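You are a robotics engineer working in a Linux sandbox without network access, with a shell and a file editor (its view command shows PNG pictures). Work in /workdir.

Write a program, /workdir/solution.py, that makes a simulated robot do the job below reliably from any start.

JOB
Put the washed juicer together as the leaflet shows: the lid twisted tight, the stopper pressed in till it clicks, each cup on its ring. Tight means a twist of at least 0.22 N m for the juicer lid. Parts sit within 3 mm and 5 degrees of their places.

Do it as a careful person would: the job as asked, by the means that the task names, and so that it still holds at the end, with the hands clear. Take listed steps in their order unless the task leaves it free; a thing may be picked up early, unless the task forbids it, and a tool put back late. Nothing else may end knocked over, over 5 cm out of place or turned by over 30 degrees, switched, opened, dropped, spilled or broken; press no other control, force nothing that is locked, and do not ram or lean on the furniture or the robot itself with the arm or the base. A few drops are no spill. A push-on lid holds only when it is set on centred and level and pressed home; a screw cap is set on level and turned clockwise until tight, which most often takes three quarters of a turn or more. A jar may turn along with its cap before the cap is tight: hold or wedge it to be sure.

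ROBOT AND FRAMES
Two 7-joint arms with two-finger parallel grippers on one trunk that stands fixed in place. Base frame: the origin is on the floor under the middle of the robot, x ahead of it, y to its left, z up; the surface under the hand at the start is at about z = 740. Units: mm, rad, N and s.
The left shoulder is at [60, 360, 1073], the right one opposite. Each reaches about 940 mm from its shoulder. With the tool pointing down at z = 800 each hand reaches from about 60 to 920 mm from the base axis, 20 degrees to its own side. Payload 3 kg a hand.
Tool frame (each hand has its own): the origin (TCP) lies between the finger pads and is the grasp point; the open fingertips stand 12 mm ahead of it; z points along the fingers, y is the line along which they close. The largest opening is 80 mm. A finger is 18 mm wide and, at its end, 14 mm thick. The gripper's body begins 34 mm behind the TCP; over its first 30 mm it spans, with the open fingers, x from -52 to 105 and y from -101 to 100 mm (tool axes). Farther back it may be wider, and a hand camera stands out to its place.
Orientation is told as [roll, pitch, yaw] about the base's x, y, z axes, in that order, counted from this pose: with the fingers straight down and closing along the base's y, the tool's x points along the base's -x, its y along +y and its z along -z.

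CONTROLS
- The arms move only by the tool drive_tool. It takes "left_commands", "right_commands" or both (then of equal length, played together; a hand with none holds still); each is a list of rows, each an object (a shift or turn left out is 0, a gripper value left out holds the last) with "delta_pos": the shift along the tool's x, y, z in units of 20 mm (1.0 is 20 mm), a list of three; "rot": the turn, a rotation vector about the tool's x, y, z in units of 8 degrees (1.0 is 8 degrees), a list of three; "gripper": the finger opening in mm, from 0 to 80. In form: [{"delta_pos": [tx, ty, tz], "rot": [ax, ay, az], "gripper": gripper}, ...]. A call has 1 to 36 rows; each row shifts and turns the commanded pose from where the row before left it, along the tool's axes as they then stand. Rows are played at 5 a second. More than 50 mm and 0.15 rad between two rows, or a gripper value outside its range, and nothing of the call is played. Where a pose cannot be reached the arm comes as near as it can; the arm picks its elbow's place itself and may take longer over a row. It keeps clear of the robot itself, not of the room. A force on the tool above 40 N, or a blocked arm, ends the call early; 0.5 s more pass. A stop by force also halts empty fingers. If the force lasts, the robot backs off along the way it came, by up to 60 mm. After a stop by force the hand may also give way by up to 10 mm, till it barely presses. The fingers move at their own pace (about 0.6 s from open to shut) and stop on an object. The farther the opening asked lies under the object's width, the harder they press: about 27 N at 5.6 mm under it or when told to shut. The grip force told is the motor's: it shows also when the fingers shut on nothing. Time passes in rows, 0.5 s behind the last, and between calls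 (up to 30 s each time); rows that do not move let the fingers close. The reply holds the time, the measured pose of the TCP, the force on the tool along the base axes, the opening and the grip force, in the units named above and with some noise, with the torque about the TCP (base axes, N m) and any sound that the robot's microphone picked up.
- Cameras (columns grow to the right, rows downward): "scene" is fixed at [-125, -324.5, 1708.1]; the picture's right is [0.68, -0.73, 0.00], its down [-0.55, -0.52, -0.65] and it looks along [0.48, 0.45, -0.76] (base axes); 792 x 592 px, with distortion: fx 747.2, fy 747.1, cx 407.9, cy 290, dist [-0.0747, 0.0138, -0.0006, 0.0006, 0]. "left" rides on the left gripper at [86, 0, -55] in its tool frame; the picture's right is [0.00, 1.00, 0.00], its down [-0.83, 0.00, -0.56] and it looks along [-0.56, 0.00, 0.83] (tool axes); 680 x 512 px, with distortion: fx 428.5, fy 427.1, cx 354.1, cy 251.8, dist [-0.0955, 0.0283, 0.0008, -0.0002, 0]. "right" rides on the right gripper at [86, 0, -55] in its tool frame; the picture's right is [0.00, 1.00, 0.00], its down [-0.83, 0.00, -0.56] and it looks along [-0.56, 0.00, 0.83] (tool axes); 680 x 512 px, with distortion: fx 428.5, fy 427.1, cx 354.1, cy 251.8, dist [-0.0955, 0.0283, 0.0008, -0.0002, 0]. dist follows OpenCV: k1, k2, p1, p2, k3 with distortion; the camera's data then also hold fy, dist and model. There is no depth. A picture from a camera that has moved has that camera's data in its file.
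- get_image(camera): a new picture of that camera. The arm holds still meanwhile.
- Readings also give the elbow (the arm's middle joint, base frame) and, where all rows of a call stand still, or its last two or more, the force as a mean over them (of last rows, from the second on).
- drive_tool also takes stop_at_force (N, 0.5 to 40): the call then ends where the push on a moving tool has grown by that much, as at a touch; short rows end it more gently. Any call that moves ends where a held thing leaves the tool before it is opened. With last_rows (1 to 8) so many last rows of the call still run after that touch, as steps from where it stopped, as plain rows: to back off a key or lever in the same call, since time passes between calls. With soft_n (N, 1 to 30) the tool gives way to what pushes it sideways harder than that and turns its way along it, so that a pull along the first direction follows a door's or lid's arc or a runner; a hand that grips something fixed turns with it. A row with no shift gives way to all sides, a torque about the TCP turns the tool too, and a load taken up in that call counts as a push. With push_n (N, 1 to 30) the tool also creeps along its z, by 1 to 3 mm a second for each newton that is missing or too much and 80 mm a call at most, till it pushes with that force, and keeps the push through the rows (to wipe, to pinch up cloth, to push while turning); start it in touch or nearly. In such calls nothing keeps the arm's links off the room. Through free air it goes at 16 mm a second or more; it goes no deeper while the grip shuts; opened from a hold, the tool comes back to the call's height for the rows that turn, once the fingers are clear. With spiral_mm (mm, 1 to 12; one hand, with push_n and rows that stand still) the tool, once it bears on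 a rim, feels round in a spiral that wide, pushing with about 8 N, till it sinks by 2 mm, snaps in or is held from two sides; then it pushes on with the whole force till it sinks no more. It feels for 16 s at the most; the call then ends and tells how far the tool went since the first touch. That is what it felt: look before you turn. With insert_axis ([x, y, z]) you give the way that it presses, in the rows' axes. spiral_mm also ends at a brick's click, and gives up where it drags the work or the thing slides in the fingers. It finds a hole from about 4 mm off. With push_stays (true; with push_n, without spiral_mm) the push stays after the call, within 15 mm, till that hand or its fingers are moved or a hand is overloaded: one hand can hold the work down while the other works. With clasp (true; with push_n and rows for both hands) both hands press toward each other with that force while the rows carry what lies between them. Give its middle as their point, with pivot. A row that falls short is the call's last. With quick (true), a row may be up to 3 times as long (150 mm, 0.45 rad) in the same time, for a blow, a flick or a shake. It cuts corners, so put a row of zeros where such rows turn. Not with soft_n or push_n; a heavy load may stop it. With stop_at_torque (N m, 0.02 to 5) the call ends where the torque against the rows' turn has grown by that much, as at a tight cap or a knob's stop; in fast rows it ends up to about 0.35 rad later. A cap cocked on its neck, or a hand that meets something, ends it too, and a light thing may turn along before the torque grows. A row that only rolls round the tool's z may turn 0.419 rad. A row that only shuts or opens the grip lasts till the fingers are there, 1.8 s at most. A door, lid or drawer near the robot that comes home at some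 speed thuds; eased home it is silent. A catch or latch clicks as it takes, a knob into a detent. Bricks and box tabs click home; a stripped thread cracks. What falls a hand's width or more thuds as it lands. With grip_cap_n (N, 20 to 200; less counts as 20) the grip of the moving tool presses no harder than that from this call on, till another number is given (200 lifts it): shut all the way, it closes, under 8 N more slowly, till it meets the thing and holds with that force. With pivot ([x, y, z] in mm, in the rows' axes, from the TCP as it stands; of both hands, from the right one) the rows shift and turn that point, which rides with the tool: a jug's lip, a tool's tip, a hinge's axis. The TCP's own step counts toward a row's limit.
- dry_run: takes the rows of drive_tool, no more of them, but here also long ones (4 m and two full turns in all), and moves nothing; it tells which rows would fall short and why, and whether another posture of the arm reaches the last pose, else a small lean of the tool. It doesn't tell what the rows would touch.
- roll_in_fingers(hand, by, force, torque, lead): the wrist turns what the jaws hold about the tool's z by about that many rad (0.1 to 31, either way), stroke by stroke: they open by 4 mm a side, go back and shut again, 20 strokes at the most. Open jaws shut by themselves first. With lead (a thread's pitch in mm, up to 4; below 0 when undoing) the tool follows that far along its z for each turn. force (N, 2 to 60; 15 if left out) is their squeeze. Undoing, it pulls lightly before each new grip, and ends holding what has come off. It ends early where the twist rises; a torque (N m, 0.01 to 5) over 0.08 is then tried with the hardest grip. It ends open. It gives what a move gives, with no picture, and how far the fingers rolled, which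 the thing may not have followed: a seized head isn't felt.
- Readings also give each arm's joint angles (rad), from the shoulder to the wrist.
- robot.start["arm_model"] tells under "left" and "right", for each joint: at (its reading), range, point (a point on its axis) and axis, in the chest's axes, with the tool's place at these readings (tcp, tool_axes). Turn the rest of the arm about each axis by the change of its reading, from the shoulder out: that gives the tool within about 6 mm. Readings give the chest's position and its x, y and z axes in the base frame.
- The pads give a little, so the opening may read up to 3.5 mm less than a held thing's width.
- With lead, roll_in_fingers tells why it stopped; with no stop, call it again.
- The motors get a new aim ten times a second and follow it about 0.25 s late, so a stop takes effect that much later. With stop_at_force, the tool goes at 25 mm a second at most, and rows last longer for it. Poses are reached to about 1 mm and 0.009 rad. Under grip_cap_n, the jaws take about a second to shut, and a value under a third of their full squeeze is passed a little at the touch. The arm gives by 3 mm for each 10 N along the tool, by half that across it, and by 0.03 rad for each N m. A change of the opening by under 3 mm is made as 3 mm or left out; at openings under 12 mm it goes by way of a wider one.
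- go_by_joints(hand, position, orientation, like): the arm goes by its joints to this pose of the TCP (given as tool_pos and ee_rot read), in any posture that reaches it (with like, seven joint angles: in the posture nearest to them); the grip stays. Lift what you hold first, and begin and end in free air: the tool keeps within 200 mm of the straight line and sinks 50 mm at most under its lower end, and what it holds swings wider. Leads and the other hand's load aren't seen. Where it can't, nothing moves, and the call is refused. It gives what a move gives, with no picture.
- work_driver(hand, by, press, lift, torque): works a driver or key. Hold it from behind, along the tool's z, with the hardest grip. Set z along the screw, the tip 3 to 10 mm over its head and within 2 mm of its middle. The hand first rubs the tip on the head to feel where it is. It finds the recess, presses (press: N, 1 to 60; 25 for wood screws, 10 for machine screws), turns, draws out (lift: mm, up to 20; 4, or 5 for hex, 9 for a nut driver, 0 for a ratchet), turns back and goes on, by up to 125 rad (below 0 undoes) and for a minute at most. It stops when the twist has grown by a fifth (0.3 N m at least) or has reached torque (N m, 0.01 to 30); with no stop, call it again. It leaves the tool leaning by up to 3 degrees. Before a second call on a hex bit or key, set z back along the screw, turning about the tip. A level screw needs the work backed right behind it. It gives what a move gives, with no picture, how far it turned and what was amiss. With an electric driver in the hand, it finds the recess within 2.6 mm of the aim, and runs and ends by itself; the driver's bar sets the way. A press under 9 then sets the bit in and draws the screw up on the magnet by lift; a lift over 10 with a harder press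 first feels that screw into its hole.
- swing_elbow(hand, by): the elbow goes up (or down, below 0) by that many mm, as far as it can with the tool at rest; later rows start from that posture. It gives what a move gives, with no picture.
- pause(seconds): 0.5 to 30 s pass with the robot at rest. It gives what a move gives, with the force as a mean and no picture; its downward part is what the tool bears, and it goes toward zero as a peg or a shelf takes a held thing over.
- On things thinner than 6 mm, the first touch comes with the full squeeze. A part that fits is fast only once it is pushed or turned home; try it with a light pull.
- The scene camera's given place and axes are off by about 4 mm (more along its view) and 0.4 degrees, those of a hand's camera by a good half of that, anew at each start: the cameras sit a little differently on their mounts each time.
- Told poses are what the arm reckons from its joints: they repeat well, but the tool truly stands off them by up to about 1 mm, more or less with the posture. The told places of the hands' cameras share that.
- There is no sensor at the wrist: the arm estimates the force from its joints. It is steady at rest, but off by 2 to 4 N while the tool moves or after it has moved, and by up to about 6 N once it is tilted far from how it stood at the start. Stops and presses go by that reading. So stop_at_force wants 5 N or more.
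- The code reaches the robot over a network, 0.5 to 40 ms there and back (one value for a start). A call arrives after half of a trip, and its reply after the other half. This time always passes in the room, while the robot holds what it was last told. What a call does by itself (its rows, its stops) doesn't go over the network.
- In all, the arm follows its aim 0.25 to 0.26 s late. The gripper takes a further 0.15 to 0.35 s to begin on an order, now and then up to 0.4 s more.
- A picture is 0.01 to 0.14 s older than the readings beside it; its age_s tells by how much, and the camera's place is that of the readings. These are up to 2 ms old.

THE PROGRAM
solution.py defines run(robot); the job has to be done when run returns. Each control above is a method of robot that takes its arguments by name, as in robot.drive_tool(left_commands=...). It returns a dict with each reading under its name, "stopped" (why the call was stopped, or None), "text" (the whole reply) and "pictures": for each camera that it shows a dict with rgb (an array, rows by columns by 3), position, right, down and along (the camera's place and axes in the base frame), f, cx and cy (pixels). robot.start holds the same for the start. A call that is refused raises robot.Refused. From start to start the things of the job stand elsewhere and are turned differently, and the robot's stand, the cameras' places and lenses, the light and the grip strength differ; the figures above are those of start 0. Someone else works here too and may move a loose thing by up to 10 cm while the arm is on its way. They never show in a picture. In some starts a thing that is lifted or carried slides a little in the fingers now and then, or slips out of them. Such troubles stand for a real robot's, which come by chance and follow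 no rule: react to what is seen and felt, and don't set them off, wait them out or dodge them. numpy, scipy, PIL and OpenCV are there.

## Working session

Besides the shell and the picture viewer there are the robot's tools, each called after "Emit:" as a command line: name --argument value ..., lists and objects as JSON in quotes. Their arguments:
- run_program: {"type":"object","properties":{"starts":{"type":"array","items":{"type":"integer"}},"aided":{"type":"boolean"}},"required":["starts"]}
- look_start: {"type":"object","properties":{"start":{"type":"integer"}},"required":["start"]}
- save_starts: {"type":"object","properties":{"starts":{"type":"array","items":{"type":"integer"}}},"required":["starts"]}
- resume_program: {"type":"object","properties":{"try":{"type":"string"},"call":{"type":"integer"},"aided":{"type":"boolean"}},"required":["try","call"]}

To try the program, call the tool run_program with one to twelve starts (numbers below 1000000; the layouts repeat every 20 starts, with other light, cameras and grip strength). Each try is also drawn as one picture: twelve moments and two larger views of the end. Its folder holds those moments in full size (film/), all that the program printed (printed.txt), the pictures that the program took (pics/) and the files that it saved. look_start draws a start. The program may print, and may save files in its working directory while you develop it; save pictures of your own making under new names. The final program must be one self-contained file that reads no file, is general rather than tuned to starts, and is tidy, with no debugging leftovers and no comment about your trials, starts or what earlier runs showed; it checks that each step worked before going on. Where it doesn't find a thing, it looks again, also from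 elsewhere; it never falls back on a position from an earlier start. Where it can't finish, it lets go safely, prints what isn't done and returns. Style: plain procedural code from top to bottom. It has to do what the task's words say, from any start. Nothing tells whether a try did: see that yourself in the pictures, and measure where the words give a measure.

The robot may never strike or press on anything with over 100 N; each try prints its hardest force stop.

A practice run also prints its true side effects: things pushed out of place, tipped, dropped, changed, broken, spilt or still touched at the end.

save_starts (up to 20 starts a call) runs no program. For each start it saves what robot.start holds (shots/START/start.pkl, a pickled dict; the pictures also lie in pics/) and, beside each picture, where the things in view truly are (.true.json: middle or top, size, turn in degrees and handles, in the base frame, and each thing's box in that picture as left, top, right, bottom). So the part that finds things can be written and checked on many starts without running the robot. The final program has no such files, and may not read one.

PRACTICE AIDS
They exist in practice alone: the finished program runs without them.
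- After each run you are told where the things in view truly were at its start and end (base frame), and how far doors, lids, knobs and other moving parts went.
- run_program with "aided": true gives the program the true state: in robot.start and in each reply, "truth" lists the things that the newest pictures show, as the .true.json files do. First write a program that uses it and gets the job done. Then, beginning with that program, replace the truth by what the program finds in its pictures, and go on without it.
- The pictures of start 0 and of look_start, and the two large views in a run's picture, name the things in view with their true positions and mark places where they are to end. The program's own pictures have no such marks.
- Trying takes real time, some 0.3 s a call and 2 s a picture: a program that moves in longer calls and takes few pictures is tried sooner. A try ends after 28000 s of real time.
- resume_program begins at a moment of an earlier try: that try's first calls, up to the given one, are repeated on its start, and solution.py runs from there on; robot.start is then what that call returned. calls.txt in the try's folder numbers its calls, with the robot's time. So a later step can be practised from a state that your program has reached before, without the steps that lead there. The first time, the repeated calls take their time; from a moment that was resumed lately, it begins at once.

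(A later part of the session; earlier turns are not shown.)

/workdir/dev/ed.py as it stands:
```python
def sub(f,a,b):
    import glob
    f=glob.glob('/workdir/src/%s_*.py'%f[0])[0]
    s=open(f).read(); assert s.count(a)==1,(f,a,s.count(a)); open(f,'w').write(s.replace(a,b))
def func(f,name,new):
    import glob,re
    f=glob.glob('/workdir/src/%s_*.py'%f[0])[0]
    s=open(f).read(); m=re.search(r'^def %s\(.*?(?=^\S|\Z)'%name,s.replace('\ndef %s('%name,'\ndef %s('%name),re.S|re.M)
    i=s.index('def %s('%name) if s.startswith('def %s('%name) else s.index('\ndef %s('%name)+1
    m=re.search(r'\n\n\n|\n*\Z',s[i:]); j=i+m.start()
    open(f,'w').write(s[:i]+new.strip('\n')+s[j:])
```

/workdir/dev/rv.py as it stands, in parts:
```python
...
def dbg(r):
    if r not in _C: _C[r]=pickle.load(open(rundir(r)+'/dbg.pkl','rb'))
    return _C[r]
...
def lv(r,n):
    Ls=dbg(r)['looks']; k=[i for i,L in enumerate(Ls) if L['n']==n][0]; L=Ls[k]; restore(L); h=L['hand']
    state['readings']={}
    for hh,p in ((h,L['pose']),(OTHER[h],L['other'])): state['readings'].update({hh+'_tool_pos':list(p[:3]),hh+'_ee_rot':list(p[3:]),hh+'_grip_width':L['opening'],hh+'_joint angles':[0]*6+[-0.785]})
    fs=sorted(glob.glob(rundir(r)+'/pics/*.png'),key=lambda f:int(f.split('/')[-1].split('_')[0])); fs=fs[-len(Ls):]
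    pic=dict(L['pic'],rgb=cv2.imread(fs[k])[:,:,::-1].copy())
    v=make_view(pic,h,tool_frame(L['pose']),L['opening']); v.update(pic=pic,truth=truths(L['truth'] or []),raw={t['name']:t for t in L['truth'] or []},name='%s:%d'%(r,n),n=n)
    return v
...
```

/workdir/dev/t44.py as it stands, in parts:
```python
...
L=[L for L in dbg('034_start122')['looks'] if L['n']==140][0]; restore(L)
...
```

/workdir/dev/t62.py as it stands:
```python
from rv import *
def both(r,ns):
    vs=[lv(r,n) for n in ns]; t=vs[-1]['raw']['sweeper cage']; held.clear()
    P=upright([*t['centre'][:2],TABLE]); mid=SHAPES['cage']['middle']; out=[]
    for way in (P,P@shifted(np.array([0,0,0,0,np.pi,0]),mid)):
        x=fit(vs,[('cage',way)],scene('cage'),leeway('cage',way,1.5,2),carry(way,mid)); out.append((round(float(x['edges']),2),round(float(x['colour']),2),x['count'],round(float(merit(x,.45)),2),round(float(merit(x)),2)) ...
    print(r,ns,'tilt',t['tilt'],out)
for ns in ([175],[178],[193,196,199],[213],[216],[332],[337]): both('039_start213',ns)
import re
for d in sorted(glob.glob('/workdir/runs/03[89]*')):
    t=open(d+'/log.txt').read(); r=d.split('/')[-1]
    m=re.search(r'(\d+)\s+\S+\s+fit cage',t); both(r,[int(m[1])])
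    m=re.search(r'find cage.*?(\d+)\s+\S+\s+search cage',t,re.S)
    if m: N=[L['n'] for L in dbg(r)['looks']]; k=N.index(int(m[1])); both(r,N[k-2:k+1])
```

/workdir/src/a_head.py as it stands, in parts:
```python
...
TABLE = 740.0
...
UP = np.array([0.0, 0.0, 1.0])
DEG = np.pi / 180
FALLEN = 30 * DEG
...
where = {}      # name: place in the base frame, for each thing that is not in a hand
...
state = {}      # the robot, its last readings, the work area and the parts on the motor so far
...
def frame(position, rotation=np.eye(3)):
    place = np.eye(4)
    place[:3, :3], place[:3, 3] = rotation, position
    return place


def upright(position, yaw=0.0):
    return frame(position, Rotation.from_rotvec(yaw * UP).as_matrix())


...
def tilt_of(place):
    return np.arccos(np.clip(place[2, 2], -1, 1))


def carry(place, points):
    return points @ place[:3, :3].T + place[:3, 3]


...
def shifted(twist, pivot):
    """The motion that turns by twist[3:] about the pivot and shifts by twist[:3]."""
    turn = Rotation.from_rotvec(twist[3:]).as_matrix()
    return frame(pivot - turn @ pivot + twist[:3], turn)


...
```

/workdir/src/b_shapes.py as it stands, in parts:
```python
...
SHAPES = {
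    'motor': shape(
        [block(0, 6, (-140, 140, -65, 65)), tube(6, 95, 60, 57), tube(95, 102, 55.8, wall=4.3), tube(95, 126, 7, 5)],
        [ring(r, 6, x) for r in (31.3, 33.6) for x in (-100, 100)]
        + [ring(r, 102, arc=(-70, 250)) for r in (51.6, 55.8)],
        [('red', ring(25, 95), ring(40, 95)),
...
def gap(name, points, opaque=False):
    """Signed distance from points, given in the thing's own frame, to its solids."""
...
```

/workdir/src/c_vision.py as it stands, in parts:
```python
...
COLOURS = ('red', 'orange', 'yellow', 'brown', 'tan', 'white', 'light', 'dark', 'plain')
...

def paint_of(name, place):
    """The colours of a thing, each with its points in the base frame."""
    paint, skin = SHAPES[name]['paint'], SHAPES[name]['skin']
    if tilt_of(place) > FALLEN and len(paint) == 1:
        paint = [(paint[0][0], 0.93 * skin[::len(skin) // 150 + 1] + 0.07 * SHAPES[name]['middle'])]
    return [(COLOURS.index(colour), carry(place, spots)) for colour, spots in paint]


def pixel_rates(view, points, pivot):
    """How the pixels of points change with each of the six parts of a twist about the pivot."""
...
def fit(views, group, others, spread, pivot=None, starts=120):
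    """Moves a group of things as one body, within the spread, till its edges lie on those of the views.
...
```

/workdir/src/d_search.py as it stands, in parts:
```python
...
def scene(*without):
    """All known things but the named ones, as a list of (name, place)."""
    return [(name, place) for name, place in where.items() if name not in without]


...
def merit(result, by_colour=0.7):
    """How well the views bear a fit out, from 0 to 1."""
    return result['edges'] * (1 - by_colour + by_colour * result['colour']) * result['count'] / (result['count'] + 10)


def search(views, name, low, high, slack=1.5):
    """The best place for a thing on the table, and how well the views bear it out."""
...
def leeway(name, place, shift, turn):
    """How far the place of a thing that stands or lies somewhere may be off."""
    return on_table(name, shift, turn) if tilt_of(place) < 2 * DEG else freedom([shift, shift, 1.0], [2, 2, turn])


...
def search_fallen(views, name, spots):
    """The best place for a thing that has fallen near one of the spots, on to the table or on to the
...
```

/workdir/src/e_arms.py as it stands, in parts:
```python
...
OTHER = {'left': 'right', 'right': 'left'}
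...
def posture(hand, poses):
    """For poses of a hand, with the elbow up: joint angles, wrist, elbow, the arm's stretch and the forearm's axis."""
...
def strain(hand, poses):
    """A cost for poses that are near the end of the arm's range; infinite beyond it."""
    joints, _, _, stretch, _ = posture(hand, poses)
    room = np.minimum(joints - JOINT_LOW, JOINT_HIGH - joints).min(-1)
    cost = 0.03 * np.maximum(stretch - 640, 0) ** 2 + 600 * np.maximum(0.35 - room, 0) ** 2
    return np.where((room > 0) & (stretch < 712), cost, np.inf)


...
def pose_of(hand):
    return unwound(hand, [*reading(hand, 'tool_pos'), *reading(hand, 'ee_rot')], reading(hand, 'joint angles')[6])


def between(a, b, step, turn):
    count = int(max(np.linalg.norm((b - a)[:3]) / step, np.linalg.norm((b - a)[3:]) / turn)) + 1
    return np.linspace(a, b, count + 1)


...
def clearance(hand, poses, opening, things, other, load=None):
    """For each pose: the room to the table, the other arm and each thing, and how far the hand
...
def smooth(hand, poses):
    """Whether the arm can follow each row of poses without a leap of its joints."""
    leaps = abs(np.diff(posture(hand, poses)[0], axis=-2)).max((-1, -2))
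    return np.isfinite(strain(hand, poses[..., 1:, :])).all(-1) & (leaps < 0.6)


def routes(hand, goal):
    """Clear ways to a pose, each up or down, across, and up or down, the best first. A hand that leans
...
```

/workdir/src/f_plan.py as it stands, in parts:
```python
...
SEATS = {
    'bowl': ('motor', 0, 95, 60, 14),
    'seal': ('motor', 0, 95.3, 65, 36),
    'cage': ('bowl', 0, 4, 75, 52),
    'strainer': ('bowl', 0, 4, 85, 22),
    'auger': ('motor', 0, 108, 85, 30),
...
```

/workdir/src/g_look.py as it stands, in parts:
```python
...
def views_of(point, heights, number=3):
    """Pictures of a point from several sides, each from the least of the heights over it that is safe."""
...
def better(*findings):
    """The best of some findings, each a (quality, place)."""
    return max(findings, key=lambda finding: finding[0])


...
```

```bash
cd /workdir/dev; export OMP_NUM_THREADS=1 OPENBLAS_NUM_THREADS=1; cat > t63.py <<'E'
from rv import *
v=lv('039_start219',395)
print({k:p[:3,3].round().tolist() for k,p in where.items()}, state['area'], state['built'])
where['gate']=upright([292.1,-326.1,TABLE],v['raw']['pulp gate']['yaw']*DEG)
goals=[]
def lf(hand,pose): goals.append((hand,pose)); 
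vt.look_from=lf
vt.views_of(np.array([292.1,-326.1,TABLE]),SHAPES['gate']['reach']+np.array([60,90,120,170,230]))
for h,g in goals:
    print(h,g[:3].round(),(g[3:]/DEG).round(),strain(h,g[None]),posture(h,g)[0].round(2), len(list(routes(h,g))))
h,g=goals[0]
s=pose_of(h); print(s, strain(h,s[None]),posture(h,s)[0].round(2))
for z in (g[2],900,1010):
    a,b=[np.array([*p[:2],z,*p[3:]]) for p in (s,g)]
    P=np.vstack([between(s,a,15,.12),between(a,b,15,.12),between(b,g,15,.12)])
    print(z,smooth(h,P),np.isfinite(strain(h,P)).all(),abs(np.diff(posture(h,P)[0],axis=0)).max())
    room,bey=clearance(h,P,80,scene(),pose_of(OTHER[h]))
    print(dict(zip(['table','other']+list(where),room.min(0).round())),bey.max())
E
python t63.py
```

```text
{'motor': [561.0, 56.0, 740.0], 'leaflet': [790.0, 12.0, 743.0], 'block': [385.0, 50.0, 740.0], 'hopper': [658.0, -364.0, 740.0], 'stopper': [662.0, 276.0, 740.0], 'pulp cup': [420.0, -409.0, 740.0], 'pusher': [397.0, -46.0, 740.0], 'juice cup': [493.0, 429.0, 740.0], 'bowl': [560.0, 55.0, 835.0], 'seal': [560.0, 56.0, 835.0], 'cage': [561.0, 55.0, 839.0], 'strainer': [560.0, 55.0, 839.0], 'auger': [561.0, 56.0, 848.0], 'lid': [559.0, 55.0, 875.0]} (np.float64(483.4405569969632), -470, np.float64(930.0640556101599)) ['motor', 'bowl', 'seal', 'cage', 'strainer', 'auger', 'lid']
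right [ 343. -275.  821.] [  0. -10. 225.] [48.85216713] [ 0.29 -0.04 -0.    2.94 -0.21  0.41 -3.44] 0
right [ 282. -326.  821.] [ 0. 22.  0.] [68.44380597] [ 0.13 -0.12 -0.    3.01  0.08  0.64  0.06] 63
right [ 276. -343.  991.] [ 0. 22. 45.] [46.38237175] [ 0.25 -0.8  -0.    2.95 -0.2   1.34 -0.46] 98
[ 2.7460e+02 -3.4280e+02  1.0097e+03 -3.0000e-03  3.7700e-01  7.8900e-01] [37.8915041] [ 0.25 -0.85 -0.    2.92 -0.2   1.4  -0.47]
821.0983411670206 False False 0.511550040463518
{'table': np.float64(67.0), 'other': np.float64(474.0), 'motor': np.float64(124.0), 'leaflet': np.float64(151.0), 'block': np.float64(234.0), 'hopper': np.float64(199.0), 'stopper': np.float64(521.0), 'pulp cup': np.float64(45.0), 'pusher': np.float64(113.0), 'juice cup': np.float64(577.0), 'bowl': np.float64(182.0), 'seal': np.float64(264.0), 'cage': np.float64(228.0), 'strainer': np.float64(230.0), 'auger': np.float64(241.0), 'lid': np.float64(213.0), 'gate': np.float64(34.0)} 0.0
900 False False 0.15141362010239323
{'table': np.float64(68.0), 'other': np.float64(474.0), 'motor': np.float64(124.0), 'leaflet': np.float64(151.0), 'block': np.float64(234.0), 'hopper': np.float64(199.0), 'stopper': np.float64(521.0), 'pulp cup': np.float64(54.0), 'pusher': np.float64(113.0), 'juice cup': np.float64(577.0), 'bowl': np.float64(182.0), 'seal': np.float64(264.0), 'cage': np.float64(228.0), 'strainer': np.float64(230.0), 'auger': np.float64(241.0), 'lid': np.float64(209.0), 'gate': np.float64(74.0)} 0.0
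1010 False False 0.13681749266522614
{'table': np.float64(68.0), 'other': np.float64(439.0), 'motor': np.float64(124.0), 'leaflet': np.float64(151.0), 'block': np.float64(234.0), 'hopper': np.float64(199.0), 'stopper': np.float64(521.0), 'pulp cup': np.float64(54.0), 'pusher': np.float64(113.0), 'juice cup': np.float64(577.0), 'bowl': np.float64(182.0), 'seal': np.float64(264.0), 'cage': np.float64(228.0), 'strainer': np.float64(230.0), 'auger': np.float64(241.0), 'lid': np.float64(209.0), 'gate': np.float64(74.0)} 23.30638949274271
```

```bash
cd /workdir/dev; export OMP_NUM_THREADS=1 OPENBLAS_NUM_THREADS=1; cat > _e.py <<'E'
from ed import *
func('c','paint_of','''
def paint_of(name, place):
    """The colours of a thing, each with its points in the base frame."""
    paint, skin = SHAPES[name]['paint'], SHAPES[name]['skin']
    if tilt_of(place) > FALLEN and len(paint) == 1:
        skin = skin if paint[0][0] == 'plain' else skin[gap(name, skin, True) < 0.1]
        paint = [(paint[0][0], 0.93 * skin[::len(skin) // 150 + 1] + 0.07 * SHAPES[name]['middle'])]
    return [(COLOURS.index(colour), carry(place, spots)) for colour, spots in paint]
''')
E
python _e.py; python t62.py; python - <<'E'
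from rv import *
for n in SEATS:
    s=SHAPES[n]['skin']; print(n,len(s),(gap(n,s,True)<0.1).sum())
E
```

```text
039_start213 [175] tilt 0 [(0.73, 0.72, 473, 0.63, 0.58), (0.66, 0.53, 482, 0.51, 0.44)]
039_start213 [178] tilt 0 [(0.7, 0.53, 350, 0.53, 0.45), (0.48, 0.28, 387, 0.31, 0.23)]
039_start213 [193, 196, 199] tilt 180 [(0.45, 1.0, 1361, 0.45, 0.45), (0.56, 0.63, 1397, 0.46, 0.41)]
039_start213 [213] tilt 180 [(0.47, 0.99, 473, 0.46, 0.46), (0.78, 0.49, 481, 0.59, 0.49)]
039_start213 [216] tilt 180 [(0.32, 0.93, 297, 0.3, 0.29), (0.63, 0.62, 341, 0.51, 0.45)]
039_start213 [332] tilt 180 [(0.49, 0.99, 447, 0.48, 0.48), (0.76, 0.48, 464, 0.57, 0.47)]
039_start213 [337] tilt 180 [(0.48, 0.42, 473, 0.34, 0.28), (0.77, 0.19, 483, 0.48, 0.33)]
038_start204 [252] tilt 0 [(0.72, 0.95, 475, 0.69, 0.68), (0.65, 0.44, 483, 0.48, 0.39)]
038_start205 [183] tilt 0 [(0.77, 0.99, 473, 0.76, 0.75), (0.59, 0.61, 483, 0.48, 0.42)]
038_start206 [185] tilt 0 [(0.73, 0.51, 474, 0.55, 0.47), (0.59, 0.28, 481, 0.39, 0.29)]
038_start207 [192] tilt 0 [(0.71, 0.99, 473, 0.69, 0.69), (0.62, 0.53, 482, 0.48, 0.4)]
038_start208 [149] tilt 0 [(0.72, 0.6, 472, 0.58, 0.51), (0.61, 0.25, 484, 0.4, 0.28)]
038_start209 [137] tilt 0 [(0.78, 0.99, 473, 0.76, 0.76), (0.6, 0.36, 484, 0.42, 0.32)]
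038_start210 [188] tilt 0 [(0.68, 0.7, 473, 0.57, 0.52), (0.62, 0.44, 481, 0.46, 0.37)]
038_start211 [180] tilt 0 [(0.72, 0.71, 472, 0.61, 0.56), (0.66, 0.39, 484, 0.47, 0.37)]
039_start212 [175] tilt 0 [(0.76, 0.99, 472, 0.74, 0.74), (0.58, 0.79, 484, 0.51, 0.48)]
039_start213 [175] tilt 0 [(0.73, 0.72, 473, 0.63, 0.58), (0.66, 0.53, 482, 0.51, 0.44)]
039_start213 [193, 196, 199] tilt 180 [(0.46, 1.0, 1361, 0.46, 0.45), (0.56, 0.62, 1394, 0.46, 0.41)]
039_start215 [255] tilt 0 [(0.73, 0.99, 473, 0.72, 0.72), (0.66, 0.44, 484, 0.48, 0.39)]
039_start217 [210] tilt 0 [(0.77, 0.99, 474, 0.75, 0.75), (0.6, 0.46, 480, 0.45, 0.37)]
039_start218 [146] tilt 0 [(0.74, 0.96, 472, 0.71, 0.7), (0.66, 0.54, 484, 0.52, 0.44)]
039_start218 [164, 167, 170] tilt 0 [(0.78, 0.97, 1384, 0.76, 0.75), (0.6, 0.65, 1436, 0.5, 0.45)]
039_start219 [200] tilt 0 [(0.73, 0.86, 472, 0.67, 0.65), (0.68, 0.41, 481, 0.49, 0.39)]
bowl 795 491
seal 64 64
cage 528 336
strainer 370 370
auger 375 375
lid 675 168
gate 84 84
stopper 104 104
hopper 338 338
pusher 321 321
pulp cup 351 351
juice cup 351 0
```

```bash
cd /workdir/dev; grep -l right_way_up *.py; grep -c "fit gate" ../runs/0{2,3}*/log.txt | awk -F: '$2>12' | head -40; grep -h "truetilt 1[5-8][0-9]" ../runs/0*/log.txt | awk '{print $3,$4}' | sort | uniq -c
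```

```text
t40.py
../runs/020_start45/log.txt:54
../runs/026_start57/log.txt:37
../runs/028_start66/log.txt:35
../runs/028_start67/log.txt:13
../runs/031_start61/log.txt:15
../runs/031_start66/log.txt:15
../runs/031_start85/log.txt:18
../runs/033_start106/log.txt:15
../runs/033_start110/log.txt:24
../runs/039_start218/log.txt:18
      1 fallen cage
      4 fallen gate
      2 fallen pulp
     57 fit cage
     10 fit gate
      3 fit pulp
      1 search cage
      4 search gate
      2 search pulp
```

```bash
cd /workdir/dev; cat t40.py; grep -E "truetilt 1[5-8][0-9]" ../runs/0*/log.txt | grep gate | cut -c1-200; grep -E "fallen gate" ../runs/0*/log.txt | cut -c1-140
```

```text
"""right_way_up under variants of the gate's shape"""
from rv import *
import re
src=open('t39.py').read(); exec(src[src.index('def gate_shape'):src.index('V={')])
V={'old':SHAPES['gate'],'12.8 2.0 1.5':gate_shape(12.8,2.0,1.5),'12.8 2.0 1':gate_shape(12.8,2.0,1),'13.1 2.0 1.5':gate_shape(13.1,2.0,1.5)}
for r in sorted(glob.glob('/workdir/runs/0[23]*/log.txt')):
    ls=open(r).read().split('\n'); r=r.split('/')[-2]
    for a,b in zip(ls,ls[1:]):
        if 'fit gate' in a and 'fit gate' in b and a.split()[0]==b.split()[0]:
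            n=int(a.split()[0]); Ls=dbg(r)['looks']; k=[i for i,L in enumerate(Ls) if L['n']==n][0]
            vs=[lv(r,L['n']) for L in Ls[k-2:k+1]]; where.pop('gate',None)
            SHAPES['gate']=V['old']; spot=np.append(carry(Ls[k]['where']['gate'],16*UP)[:2],TABLE)
            place=better(search(vs,'gate',spot[:2]-25,spot[:2]+25),search_fallen(vs,'gate',[spot]))[1]
            t=vs[-1]['raw'].get('pulp gate'); txt=''
            turned = place @ shifted(np.array([0, 0, 0, 0, np.pi, 0]), SHAPES['gate']['middle'])
            for nm,sh in V.items():
                SHAPES['gate']=sh
                f=[best_fit(vs,'gate',w,[leeway('gate',w,1.5,2)],carry(w,16*UP))[0] for w in (place,turned)]; txt+=' | %s %.2f %.2f'%(nm,*f)
            print(r,n,'tilt %.0f yaw %.0f'%(tilt_of(place)/DEG,yaw_of(place)/DEG),'true',t and (t['tilt'],t['yaw']),txt,flush=True)
../runs/025_start57/log.txt: 283  411.7    fit gate q 0.77 moved [0.4, 0.4, -0.1] yaw -0.8 tilt 0.3 ERR [0.7, 0.1, -1.0] yaw -0.0 truetilt 179 age 0
../runs/025_start57/log.txt: 291  421.7    fit gate q 0.76 moved [-0.1, 0.2, -0.2] yaw 0.5 tilt 0.0 ERR [-0.4, 0.4, -0.2] yaw -0.5 truetilt 180 age 0
../runs/028_start61/log.txt: 279  380.7    search gate q 0.78 [404.0, 329.5] ERR [0.0, -0.5, -0.5] yaw 0.5 truetilt 180 age 0
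../runs/028_start61/log.txt: 279  380.7    fallen gate q 0.50 tilt 90 ERR [1.3, -1.4, -0.3] yaw -0.4 truetilt 180 age 0 spots [[403.0, 333.0], [415.0, 321.0], [399.0, 349.0], [387.0, 337.0]] cpu 9
../runs/028_start61/log.txt: 289  401.5    search gate q 0.81 [404.5, 329.7] ERR [0.5, -0.3, -1.5] yaw 0.3 truetilt 180 age 0
../runs/028_start61/log.txt: 289  401.5    fallen gate q 0.50 tilt 90 ERR [-0.1, 0.4, -0.4] yaw -0.2 truetilt 180 age 0 spots [[404.0, 329.0]] cpu 2
../runs/028_start61/log.txt: 289  401.5    fit gate q 0.82 moved [0.0, 0.0, -0.3] yaw -0.1 tilt 0.0 ERR [0.6, -0.3, -1.7] yaw 0.2 truetilt 180 age 0
../runs/028_start61/log.txt: 289  401.5    fit gate q 0.83 moved [-0.2, 0.2, 1.5] yaw -0.2 tilt 179.6 ERR [0.5, -0.1, 0.1] yaw 0.1 truetilt 180 age 0
../runs/028_start61/log.txt: 294  409.8    fit gate q 0.82 moved [0.1, 0.1, 0.5] yaw 0.3 tilt 179.9 ERR [0.4, -0.1, 0.6] yaw 0.4 truetilt 180 age 0
../runs/028_start61/log.txt: 297  414.0    fit gate q 0.79 moved [-0.2, -0.2, 0.7] yaw 0.1 tilt 179.0 ERR [0.4, -0.0, 1.3] yaw 0.5 truetilt 180 age 0
../runs/028_start61/log.txt: 321  451.1    search gate q 0.81 [441.3, 330.9] ERR [-0.7, -0.1, -0.1] yaw -0.2 truetilt 179 age 12
../runs/028_start61/log.txt: 321  451.1    fallen gate q 0.48 tilt 90 ERR [-0.7, 1.4, 1.0] yaw 1.0 truetilt 179 age 12 spots [[440.0, 330.0], [440.0, 346.0], [440.0, 314.0], [456.0, 330.0]] cpu 9
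../runs/028_start61/log.txt: 331  472.1    search gate q 0.82 [441.3, 330.9] ERR [-0.7, -0.1, -0.2] yaw 0.1 truetilt 179 age 22
../runs/028_start61/log.txt: 331  472.1    fallen gate q 0.49 tilt 91 ERR [-0.4, 1.0, 0.3] yaw 0.3 truetilt 179 age 22 spots [[441.0, 331.0]] cpu 2
../runs/028_start61/log.txt: 331  472.1    fit gate q 0.82 moved [0.0, 0.0, -0.1] yaw 0.0 tilt 0.0 ERR [-0.6, -0.1, -0.3] yaw 0.1 truetilt 179 age 22
../runs/028_start61/log.txt: 331  472.1    fit gate q 0.86 moved [0.3, 0.0, 1.1] yaw 0.2 tilt 179.9 ERR [-0.3, -0.1, 0.8] yaw 0.3 truetilt 179 age 22
../runs/028_start61/log.txt: 336  481.5    fit gate q 0.83 moved [0.5, -0.2, -0.1] yaw 0.0 tilt 179.6 ERR [0.1, -0.2, 0.8] yaw 0.3 truetilt 179 age 27
../runs/028_start61/log.txt: 339  485.8    fit gate q 0.82 moved [-0.3, 0.2, 0.0] yaw 0.1 tilt 179.4 ERR [0.0, -0.1, 0.8] yaw 0.4 truetilt 179 age 30
../runs/025_start57/log.txt: 179  221.7    fallen gate q 0.68 tilt 89 ERR [-0.8, 0.4, -0.3] yaw 37.8 truetilt 90 age 0 spots [[438.0, -121.0
../runs/025_start57/log.txt: 189  239.4    fallen gate q 0.74 tilt 92 ERR [-0.2, -0.3, 0.0] yaw 21.2 truetilt 90 age 0 spots [[447.0, -122.0
../runs/025_start57/log.txt: 218  290.1    fallen gate q 0.71 tilt 89 ERR [-0.8, -0.2, -0.1] yaw 31.7 truetilt 90 age 0 spots [[440.0, -119.
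../runs/025_start57/log.txt: 228  308.8    fallen gate q 0.78 tilt 91 ERR [-0.5, -0.3, 1.5] yaw 37.3 truetilt 90 age 0 spots [[447.0, -122.0
../runs/025_start57/log.txt: 256  359.4    fallen gate q 0.71 tilt 89 ERR [-1.0, 0.1, 0.2] yaw 38.9 truetilt 90 age 0 spots [[443.0, -116.0]
../runs/025_start57/log.txt: 267  382.9    fallen gate q 0.74 tilt 88 ERR [-0.9, 0.0, 0.6] yaw 20.5 truetilt 90 age 0 spots [[447.0, -122.0]
../runs/026_start57/log.txt:  79   85.7    fallen gate q 0.60 tilt 91 ERR [-0.3, 0.6, 1.3] yaw 62.3 truetilt 90 age 0 spots [[444.0, -103.0]
../runs/026_start57/log.txt:  89  106.1    fallen gate q 0.78 tilt 90 ERR [0.1, 0.5, 0.4] yaw -22.5 truetilt 90 age 0 spots [[448.0, -109.0]
../runs/026_start57/log.txt: 127  176.2    fallen gate q 0.58 tilt 89 ERR [-0.0, -0.3, 1.1] yaw 48.3 truetilt 90 age 0 spots [[428.0, -106.0
../runs/026_start57/log.txt: 138  199.1    fallen gate q 0.79 tilt 90 ERR [0.1, -0.1, 0.7] yaw -51.9 truetilt 90 age 0 spots [[437.0, -107.0
../runs/026_start57/log.txt: 166  249.4    fallen gate q 0.72 tilt 89 ERR [-0.0, 0.2, -0.8] yaw 24.3 truetilt 90 age 0 spots [[439.0, -101.0
../runs/026_start57/log.txt: 176  268.8    fallen gate q 0.82 tilt 90 ERR [-0.6, 0.5, 0.5] yaw 34.6 truetilt 90 age 0 spots [[437.0, -107.0]
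../runs/026_start57/log.txt: 205  327.2    fallen gate q 0.62 tilt 88 ERR [0.1, 0.5, 0.4] yaw 33.3 truetilt 90 age 0 spots [[432.0, -102.0],
../runs/026_start57/log.txt: 215  345.9    fallen gate q 0.80 tilt 90 ERR [0.0, 0.6, 0.5] yaw -65.8 truetilt 90 age 0 spots [[437.0, -106.0]
../runs/026_start57/log.txt: 245  399.2    fallen gate q 0.71 tilt 86 ERR [0.2, -0.4, -0.4] yaw 2.3 truetilt 90 age 0 spots [[431.0, -103.0]
../runs/026_start57/log.txt: 255  420.8    fallen gate q 0.78 tilt 90 ERR [0.1, 0.0, 0.7] yaw 68.1 truetilt 90 age 0 spots [[437.0, -107.0]]
../runs/026_start57/log.txt: 289  489.3    fallen gate q 0.64 tilt 88 ERR [-0.4, 0.2, 0.7] yaw 27.0 truetilt 90 age 0 spots [[428.0, -102.0]
../runs/026_start57/log.txt: 299  509.6    fallen gate q 0.79 tilt 89 ERR [-0.1, 0.3, -0.2] yaw 46.9 truetilt 90 age 0 spots [[438.0, -107.0
../runs/026_start57/log.txt: 330  565.1    fallen gate q 0.73 tilt 87 ERR [0.2, 0.2, -0.2] yaw 1.3 truetilt 90 age 0 spots [[432.0, -98.0], 
../runs/026_start57/log.txt: 340  582.5    fallen gate q 0.81 tilt 90 ERR [-0.1, 0.3, 0.5] yaw 43.1 truetilt 90 age 0 spots [[438.0, -106.0]
../runs/026_start57/log.txt: 371  642.1    fallen gate q 0.64 tilt 90 ERR [0.4, 0.1, -0.3] yaw -73.6 truetilt 90 age 0 spots [[727.0, -281.0
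../runs/026_start57/log.txt: 381  659.6    fallen gate q 0.80 tilt 90 ERR [-0.0, 0.0, 0.3] yaw -55.3 truetilt 90 age 0 spots [[738.0, -282.0
../runs/026_start57/log.txt: 416  713.2    fallen gate q 0.40 tilt 87 ERR [0.3, 1.3, 1.2] yaw 1.8 truetilt 0 age 0 spots [[439.0, -130.0], [
../runs/026_start57/log.txt: 426  728.4    fallen gate q 0.45 tilt 89 ERR [1.1, 1.0, -0.7] yaw -0.7 truetilt 0 age 0 spots [[437.0, -132.0]]
../runs/028_start61/log.txt: 279  380.7    fallen gate q 0.50 tilt 90 ERR [1.3, -1.4, -0.3] yaw -0.4 truetilt 180 age 0 spots [[403.0, 333.0
../runs/028_start61/log.txt: 289  401.5    fallen gate q 0.50 tilt 90 ERR [-0.1, 0.4, -0.4] yaw -0.2 truetilt 180 age 0 spots [[404.0, 329.0
../runs/028_start61/log.txt: 321  451.1    fallen gate q 0.48 tilt 90 ERR [-0.7, 1.4, 1.0] yaw 1.0 truetilt 179 age 12 spots [[440.0, 330.0]
../runs/028_start61/log.txt: 331  472.1    fallen gate q 0.49 tilt 91 ERR [-0.4, 1.0, 0.3] yaw 0.3 truetilt 179 age 22 spots [[441.0, 331.0]
../runs/028_start63/log.txt: 306  457.9    fallen gate q 0.65 tilt 90 ERR [-0.1, -0.2, -0.1] yaw -38.1 truetilt 90 age 0 spots [[672.0, -77.
../runs/028_start63/log.txt: 316  476.7    fallen gate q 0.64 tilt 90 ERR [0.2, 0.3, -0.4] yaw -20.3 truetilt 90 age 0 spots [[677.0, -70.0]
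../runs/028_start63/log.txt: 338  509.5    fallen gate q 0.59 tilt 92 ERR [0.1, -1.1, -0.0] yaw -47.4 truetilt 90 age 0 spots [[685.0, -75.0
../runs/028_start63/log.txt: 347  530.4    fallen gate q 0.68 tilt 90 ERR [0.1, -0.6, -0.1] yaw -5.8 truetilt 90 age 0 spots [[687.0, -67.0]
../runs/028_start69/log.txt: 325  493.8    fallen gate q 0.54 tilt 91 ERR [-1.3, -0.1, 2.1] yaw -2.7 truetilt 0 age 0 spots [[543.0, 206.0],
../runs/028_start69/log.txt: 335  511.4    fallen gate q 0.52 tilt 91 ERR [-0.9, -0.0, 0.5] yaw -2.3 truetilt 0 age 0 spots [[544.0, 208.0]]
../runs/028_start85/log.txt:  79  117.0    fallen gate q 0.59 tilt 91 ERR [0.0, -0.6, 0.1] yaw -21.5 truetilt 90 age 0 spots [[763.0, -99.0]
../runs/028_start85/log.txt:  89  139.8    fallen gate q 0.66 tilt 91 ERR [0.4, -0.1, -0.0] yaw 53.3 truetilt 90 age 0 spots [[773.0, -98.0]
../runs/031_start61/log.txt: 329  403.5    fallen gate q 0.65 tilt 94 ERR [0.0, 0.2, 0.6] yaw -69.7 truetilt 90 age 0 spots [[362.0, 328.0],
../runs/031_start61/log.txt: 343  422.4    fallen gate q 0.76 tilt 90 ERR [0.5, 0.1, 0.5] yaw -26.0 truetilt 90 age 0 spots [[355.0, 331.0]]
../runs/031_start61/log.txt: 388  482.0    fallen gate q 0.45 tilt 89 ERR [-0.1, -0.7, 0.4] yaw -1.3 truetilt 0 age 0 spots [[380.0, -66.0],
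../runs/031_start61/log.txt: 402  502.7    fallen gate q 0.46 tilt 89 ERR [-0.3, -0.3, 2.0] yaw -0.5 truetilt 0 age 0 spots [[380.0, -66.0]]
../runs/031_start63/log.txt: 377  490.2    fallen gate q 0.72 tilt 92 ERR [-0.9, -0.9, -0.1] yaw -16.4 truetilt 91 age 0 spots [[785.0, -171
../runs/031_start63/log.txt: 393  508.9    fallen gate q 0.78 tilt 92 ERR [-0.7, -0.9, 0.1] yaw -10.3 truetilt 91 age 0 spots [[799.0, -163.
../runs/031_start85/log.txt: 105  133.8    fallen gate q 0.61 tilt 91 ERR [-0.3, -1.1, -0.2] yaw 65.9 truetilt 90 age 0 spots [[744.0, -96.0
../runs/031_start85/log.txt: 117  149.9    fallen gate q 0.76 tilt 90 ERR [-0.2, -0.7, 0.4] yaw 35.8 truetilt 90 age 0 spots [[755.0, -89.0]
../runs/031_start85/log.txt: 139  181.2    fallen gate q 0.63 tilt 90 ERR [0.2, -0.8, -0.3] yaw -23.8 truetilt 90 age 0 spots [[746.0, -94.0
../runs/031_start85/log.txt: 151  199.4    fallen gate q 0.71 tilt 90 ERR [0.1, -0.5, 0.0] yaw 89.2 truetilt 90 age 0 spots [[755.0, -87.0]]
../runs/031_start85/log.txt: 432  584.8    fallen gate q 0.67 tilt 91 ERR [1.4, 0.2, 1.0] yaw 37.2 truetilt 90 age 0 spots [[750.0, -92.0], 
../runs/031_start85/log.txt: 445  608.9    fallen gate q 0.60 tilt 90 ERR [0.5, -0.5, 0.1] yaw 88.5 truetilt 90 age 0 spots [[756.0, -80.0]]
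../runs/031_start85/log.txt: 466  643.3    fallen gate q 0.52 tilt 89 ERR [-0.2, -0.6, 0.6] yaw 6.0 truetilt 90 age 0 spots [[750.0, -85.0],
../runs/031_start85/log.txt: 478  661.8    fallen gate q 0.68 tilt 91 ERR [0.3, -0.4, 0.9] yaw 13.9 truetilt 90 age 0 spots [[756.0, -75.0]]
../runs/031_start85/log.txt: 501  699.4    fallen gate q 0.68 tilt 89 ERR [1.4, -0.3, 1.0] yaw 18.7 truetilt 90 age 0 spots [[749.0, -85.0],
../runs/031_start85/log.txt: 513  716.3    fallen gate q 0.64 tilt 90 ERR [0.7, -0.9, -0.0] yaw 42.5 truetilt 90 age 0 spots [[756.0, -73.0]
../runs/031_start85/log.txt: 536  754.6    fallen gate q 0.61 tilt 90 ERR [1.0, -0.1, -0.2] yaw -37.8 truetilt 90 age 0 spots [[751.0, -84.0
../runs/031_start85/log.txt: 548  772.6    fallen gate q 0.63 tilt 91 ERR [1.7, 1.2, 0.0] yaw -13.4 truetilt 90 age 0 spots [[757.0, -72.0]]
../runs/031_start85/log.txt: 572  816.0    fallen gate q 0.64 tilt 91 ERR [1.2, 0.3, 0.6] yaw -11.3 truetilt 90 age 0 spots [[751.0, -81.0],
../runs/031_start85/log.txt: 584  832.8    fallen gate q 0.70 tilt 90 ERR [0.1, -0.2, 0.2] yaw 50.3 truetilt 90 age 0 spots [[757.0, -69.0]]
../runs/031_start85/log.txt: 607  872.0    fallen gate q 0.57 tilt 96 ERR [1.0, -0.4, 0.4] yaw -5.1 truetilt 90 age 0 spots [[751.0, -75.0],
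../runs/031_start85/log.txt: 619  889.5    fallen gate q 0.67 tilt 90 ERR [0.2, -0.1, -0.0] yaw 20.8 truetilt 90 age 0 spots [[757.0, -64.0]
../runs/039_start218/log.txt: 378  501.2    fallen gate q 0.69 tilt 90 ERR [0.2, 0.4, 0.2] yaw 0.5 truetilt 90 age 0 spots [[512.0, -208.0],
../runs/039_start218/log.txt: 392  520.4    fallen gate q 0.71 tilt 90 ERR [0.3, 0.5, 0.8] yaw 0.1 truetilt 90 age 0 spots [[451.0, -156.0]]
../runs/039_start218/log.txt: 426  560.2    fallen gate q 0.69 tilt 90 ERR [-0.3, 0.6, 0.3] yaw 0.2 truetilt 90 age 0 spots [[602.0, -175.0]
../runs/039_start218/log.txt: 440  580.6    fallen gate q 0.74 tilt 90 ERR [-0.4, 0.7, 0.9] yaw 0.6 truetilt 90 age 0 spots [[601.0, -190.0]
../runs/039_start218/log.txt: 481  630.6    fallen gate q 0.48 tilt 91 ERR [-2.4, -0.3, 2.9] yaw 3.3 truetilt 0 age 0 spots [[560.0, -230.0]
../runs/039_start218/log.txt: 495  649.5    fallen gate q 0.45 tilt 90 ERR [2.2, -0.2, 3.3] yaw 1.6 truetilt 0 age 0 spots [[559.0, -230.0]]
../runs/039_start219/log.txt: 395  497.2    fallen gate q 0.37 tilt 87 ERR [1.1, 1.1, 0.9] yaw -0.1 truetilt 0 age 0 spots [[293.0, -326.0],
../runs/039_start219/log.txt: 407  516.0    fallen gate q 0.42 tilt 90 ERR [1.6, 1.4, 0.4] yaw -0.1 truetilt 0 age 0 spots [[293.0, -326.0],
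../runs/039_start219/log.txt: 419  536.7    fallen gate q 0.43 tilt 91 ERR [1.8, 1.5, 2.4] yaw 0.1 truetilt 0 age 0 spots [[293.0, -326.0], 
../runs/039_start219/log.txt: 431  556.8    fallen gate q 0.41 tilt 89 ERR [2.2, 2.0, 0.8] yaw -0.2 truetilt 0 age 0 spots [[293.0, -326.0],
../runs/039_start219/log.txt: 443  577.4    fallen gate q 0.44 tilt 90 ERR [1.7, 0.9, 0.3] yaw -0.2 truetilt 0 age 0 spots [[293.0, -326.0],
../runs/039_start219/log.txt: 455  596.3    fallen gate q 0.45 tilt 91 ERR [-0.9, -1.3, 1.7] yaw 0.1 truetilt 0 age 0 spots [[293.0, -326.0]
../runs/039_start219/log.txt: 467  616.9    fallen gate q 0.47 tilt 90 ERR [2.1, 1.2, 0.1] yaw -0.5 truetilt 0 age 0 spots [[293.0, -326.0],
```

```bash
cd /workdir/dev; export OMP_NUM_THREADS=1 OPENBLAS_NUM_THREADS=1; cat > t64.py <<'E'
from rv import *
for r in sorted(glob.glob('/workdir/runs/0[23]*/log.txt')):
    ls=open(r).read().split('\n'); r=r.split('/')[-2]
    for a,b in zip(ls,ls[1:]):
        if 'fit gate' in a and 'fit gate' in b and a.split()[0]==b.split()[0]:
          try:
            n=int(a.split()[0]); Ls=dbg(r)['looks']; k=[i for i,L in enumerate(Ls) if L['n']==n][0]
            vs=[lv(r,L['n']) for L in Ls[k-2:k+1]]; where.pop('gate',None)
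            spot=np.append(carry(Ls[k]['where']['gate'],16*UP)[:2],TABLE)
            place=better(search(vs,'gate',spot[:2]-25,spot[:2]+25),search_fallen(vs,'gate',[spot]))[1]
            t=vs[-1]['raw'].get('pulp gate')
            turned = place @ shifted(np.array([0, 0, 0, 0, np.pi, 0]), SHAPES['gate']['middle'])
            f=[fit(vs,[('gate',w)],scene('gate'),leeway('gate',w,1.5,2),carry(w,16*UP)) for w in (place,turned)]
            print(r,n,'tilt %.0f'%(tilt_of(place)/DEG),'true',t and (t['tilt'],t['yaw']),'edges %.3f %.3f merit %.3f %.3f'%(f[0]['edges'],f[1]['edges'],merit(f[0],.45),merit(f[1],.45)),flush=True)
          except Exception as e: print(r,'skip',type(e))
E
timeout 550 python t64.py
```

```text
026_start57 89 tilt 91 true (90, -93.0) edges 0.814 0.640 merit 0.787 0.620
026_start57 138 tilt 91 true (90, -45.0) edges 0.781 0.626 merit 0.754 0.606
026_start57 176 tilt 91 true (90, -75.0) edges 0.847 0.661 merit 0.819 0.639
026_start57 215 tilt 91 true (90, -45.0) edges 0.801 0.644 merit 0.774 0.623
026_start57 255 tilt 90 true (90, -60.0) edges 0.806 0.718 merit 0.779 0.695
026_start57 299 tilt 90 true (90, -45.0) edges 0.764 0.629 merit 0.738 0.609
026_start57 340 tilt 90 true (90, -60.0) edges 0.809 0.723 merit 0.782 0.700
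026_start57 381 tilt 90 true (90, -75.0) edges 0.859 0.706 merit 0.833 0.679
026_start57 426 tilt 0 true (0, 0.0) edges 0.894 0.716 merit 0.861 0.693
028_start61 289 tilt 0 true (180, 53.0) edges 0.821 0.797 merit 0.791 0.774
028_start61 331 tilt 0 true None edges 0.842 0.845 merit 0.811 0.821
028_start63 316 tilt 91 true (90, -149.0) edges 0.722 0.672 merit 0.699 0.651
028_start63 347 tilt 91 true (90, 6.0) edges 0.766 0.700 merit 0.742 0.678
028_start69 335 tilt 0 true (0, 98.0) edges 0.851 0.667 merit 0.821 0.649
028_start85 89 tilt 91 true (90, -86.0) edges 0.741 0.675 merit 0.715 0.655
031_start61 343 tilt 91 true (90, 32.0) edges 0.828 0.679 merit 0.801 0.657
031_start61 402 tilt 0 true (0, -32.0) edges 0.814 0.659 merit 0.784 0.641
031_start63 393 tilt 92 true (91, -91.0) edges 0.817 0.643 merit 0.785 0.618
031_start85 117 tilt 90 true (90, -133.0) edges 0.791 0.734 merit 0.766 0.691
031_start85 151 tilt 90 true (90, -133.0) edges 0.761 0.738 merit 0.736 0.698
031_start85 445 tilt 90 true (90, -133.0) edges 0.660 0.649 merit 0.636 0.613
031_start85 478 tilt 90 true (90, -133.0) edges 0.698 0.649 merit 0.675 0.629
031_start85 513 tilt 91 true (90, -133.0) edges 0.687 0.659 merit 0.651 0.635
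031_start85 548 tilt 90 true (90, -133.0) edges 0.613 0.642 merit 0.594 0.621
031_start85 584 tilt 90 true (90, -133.0) edges 0.700 0.683 merit 0.675 0.658
031_start85 619 tilt 89 true (90, -133.0) edges 0.725 0.699 merit 0.698 0.676
034_start131 skip <class 'KeyError'>
035_start139 skip <class 'KeyError'>
035_start140 skip <class 'KeyError'>
038_start210 skip <class 'KeyError'>
038_start211 skip <class 'KeyError'>
039_start218 392 tilt 90 true (90, -35.0) edges 0.729 0.601 merit 0.707 0.584
039_start218 440 tilt 90 true (90, -5.0) edges 0.767 0.600 merit 0.743 0.582
039_start218 495 tilt 0 true (0, -105.0) edges 0.844 0.649 merit 0.814 0.631
```

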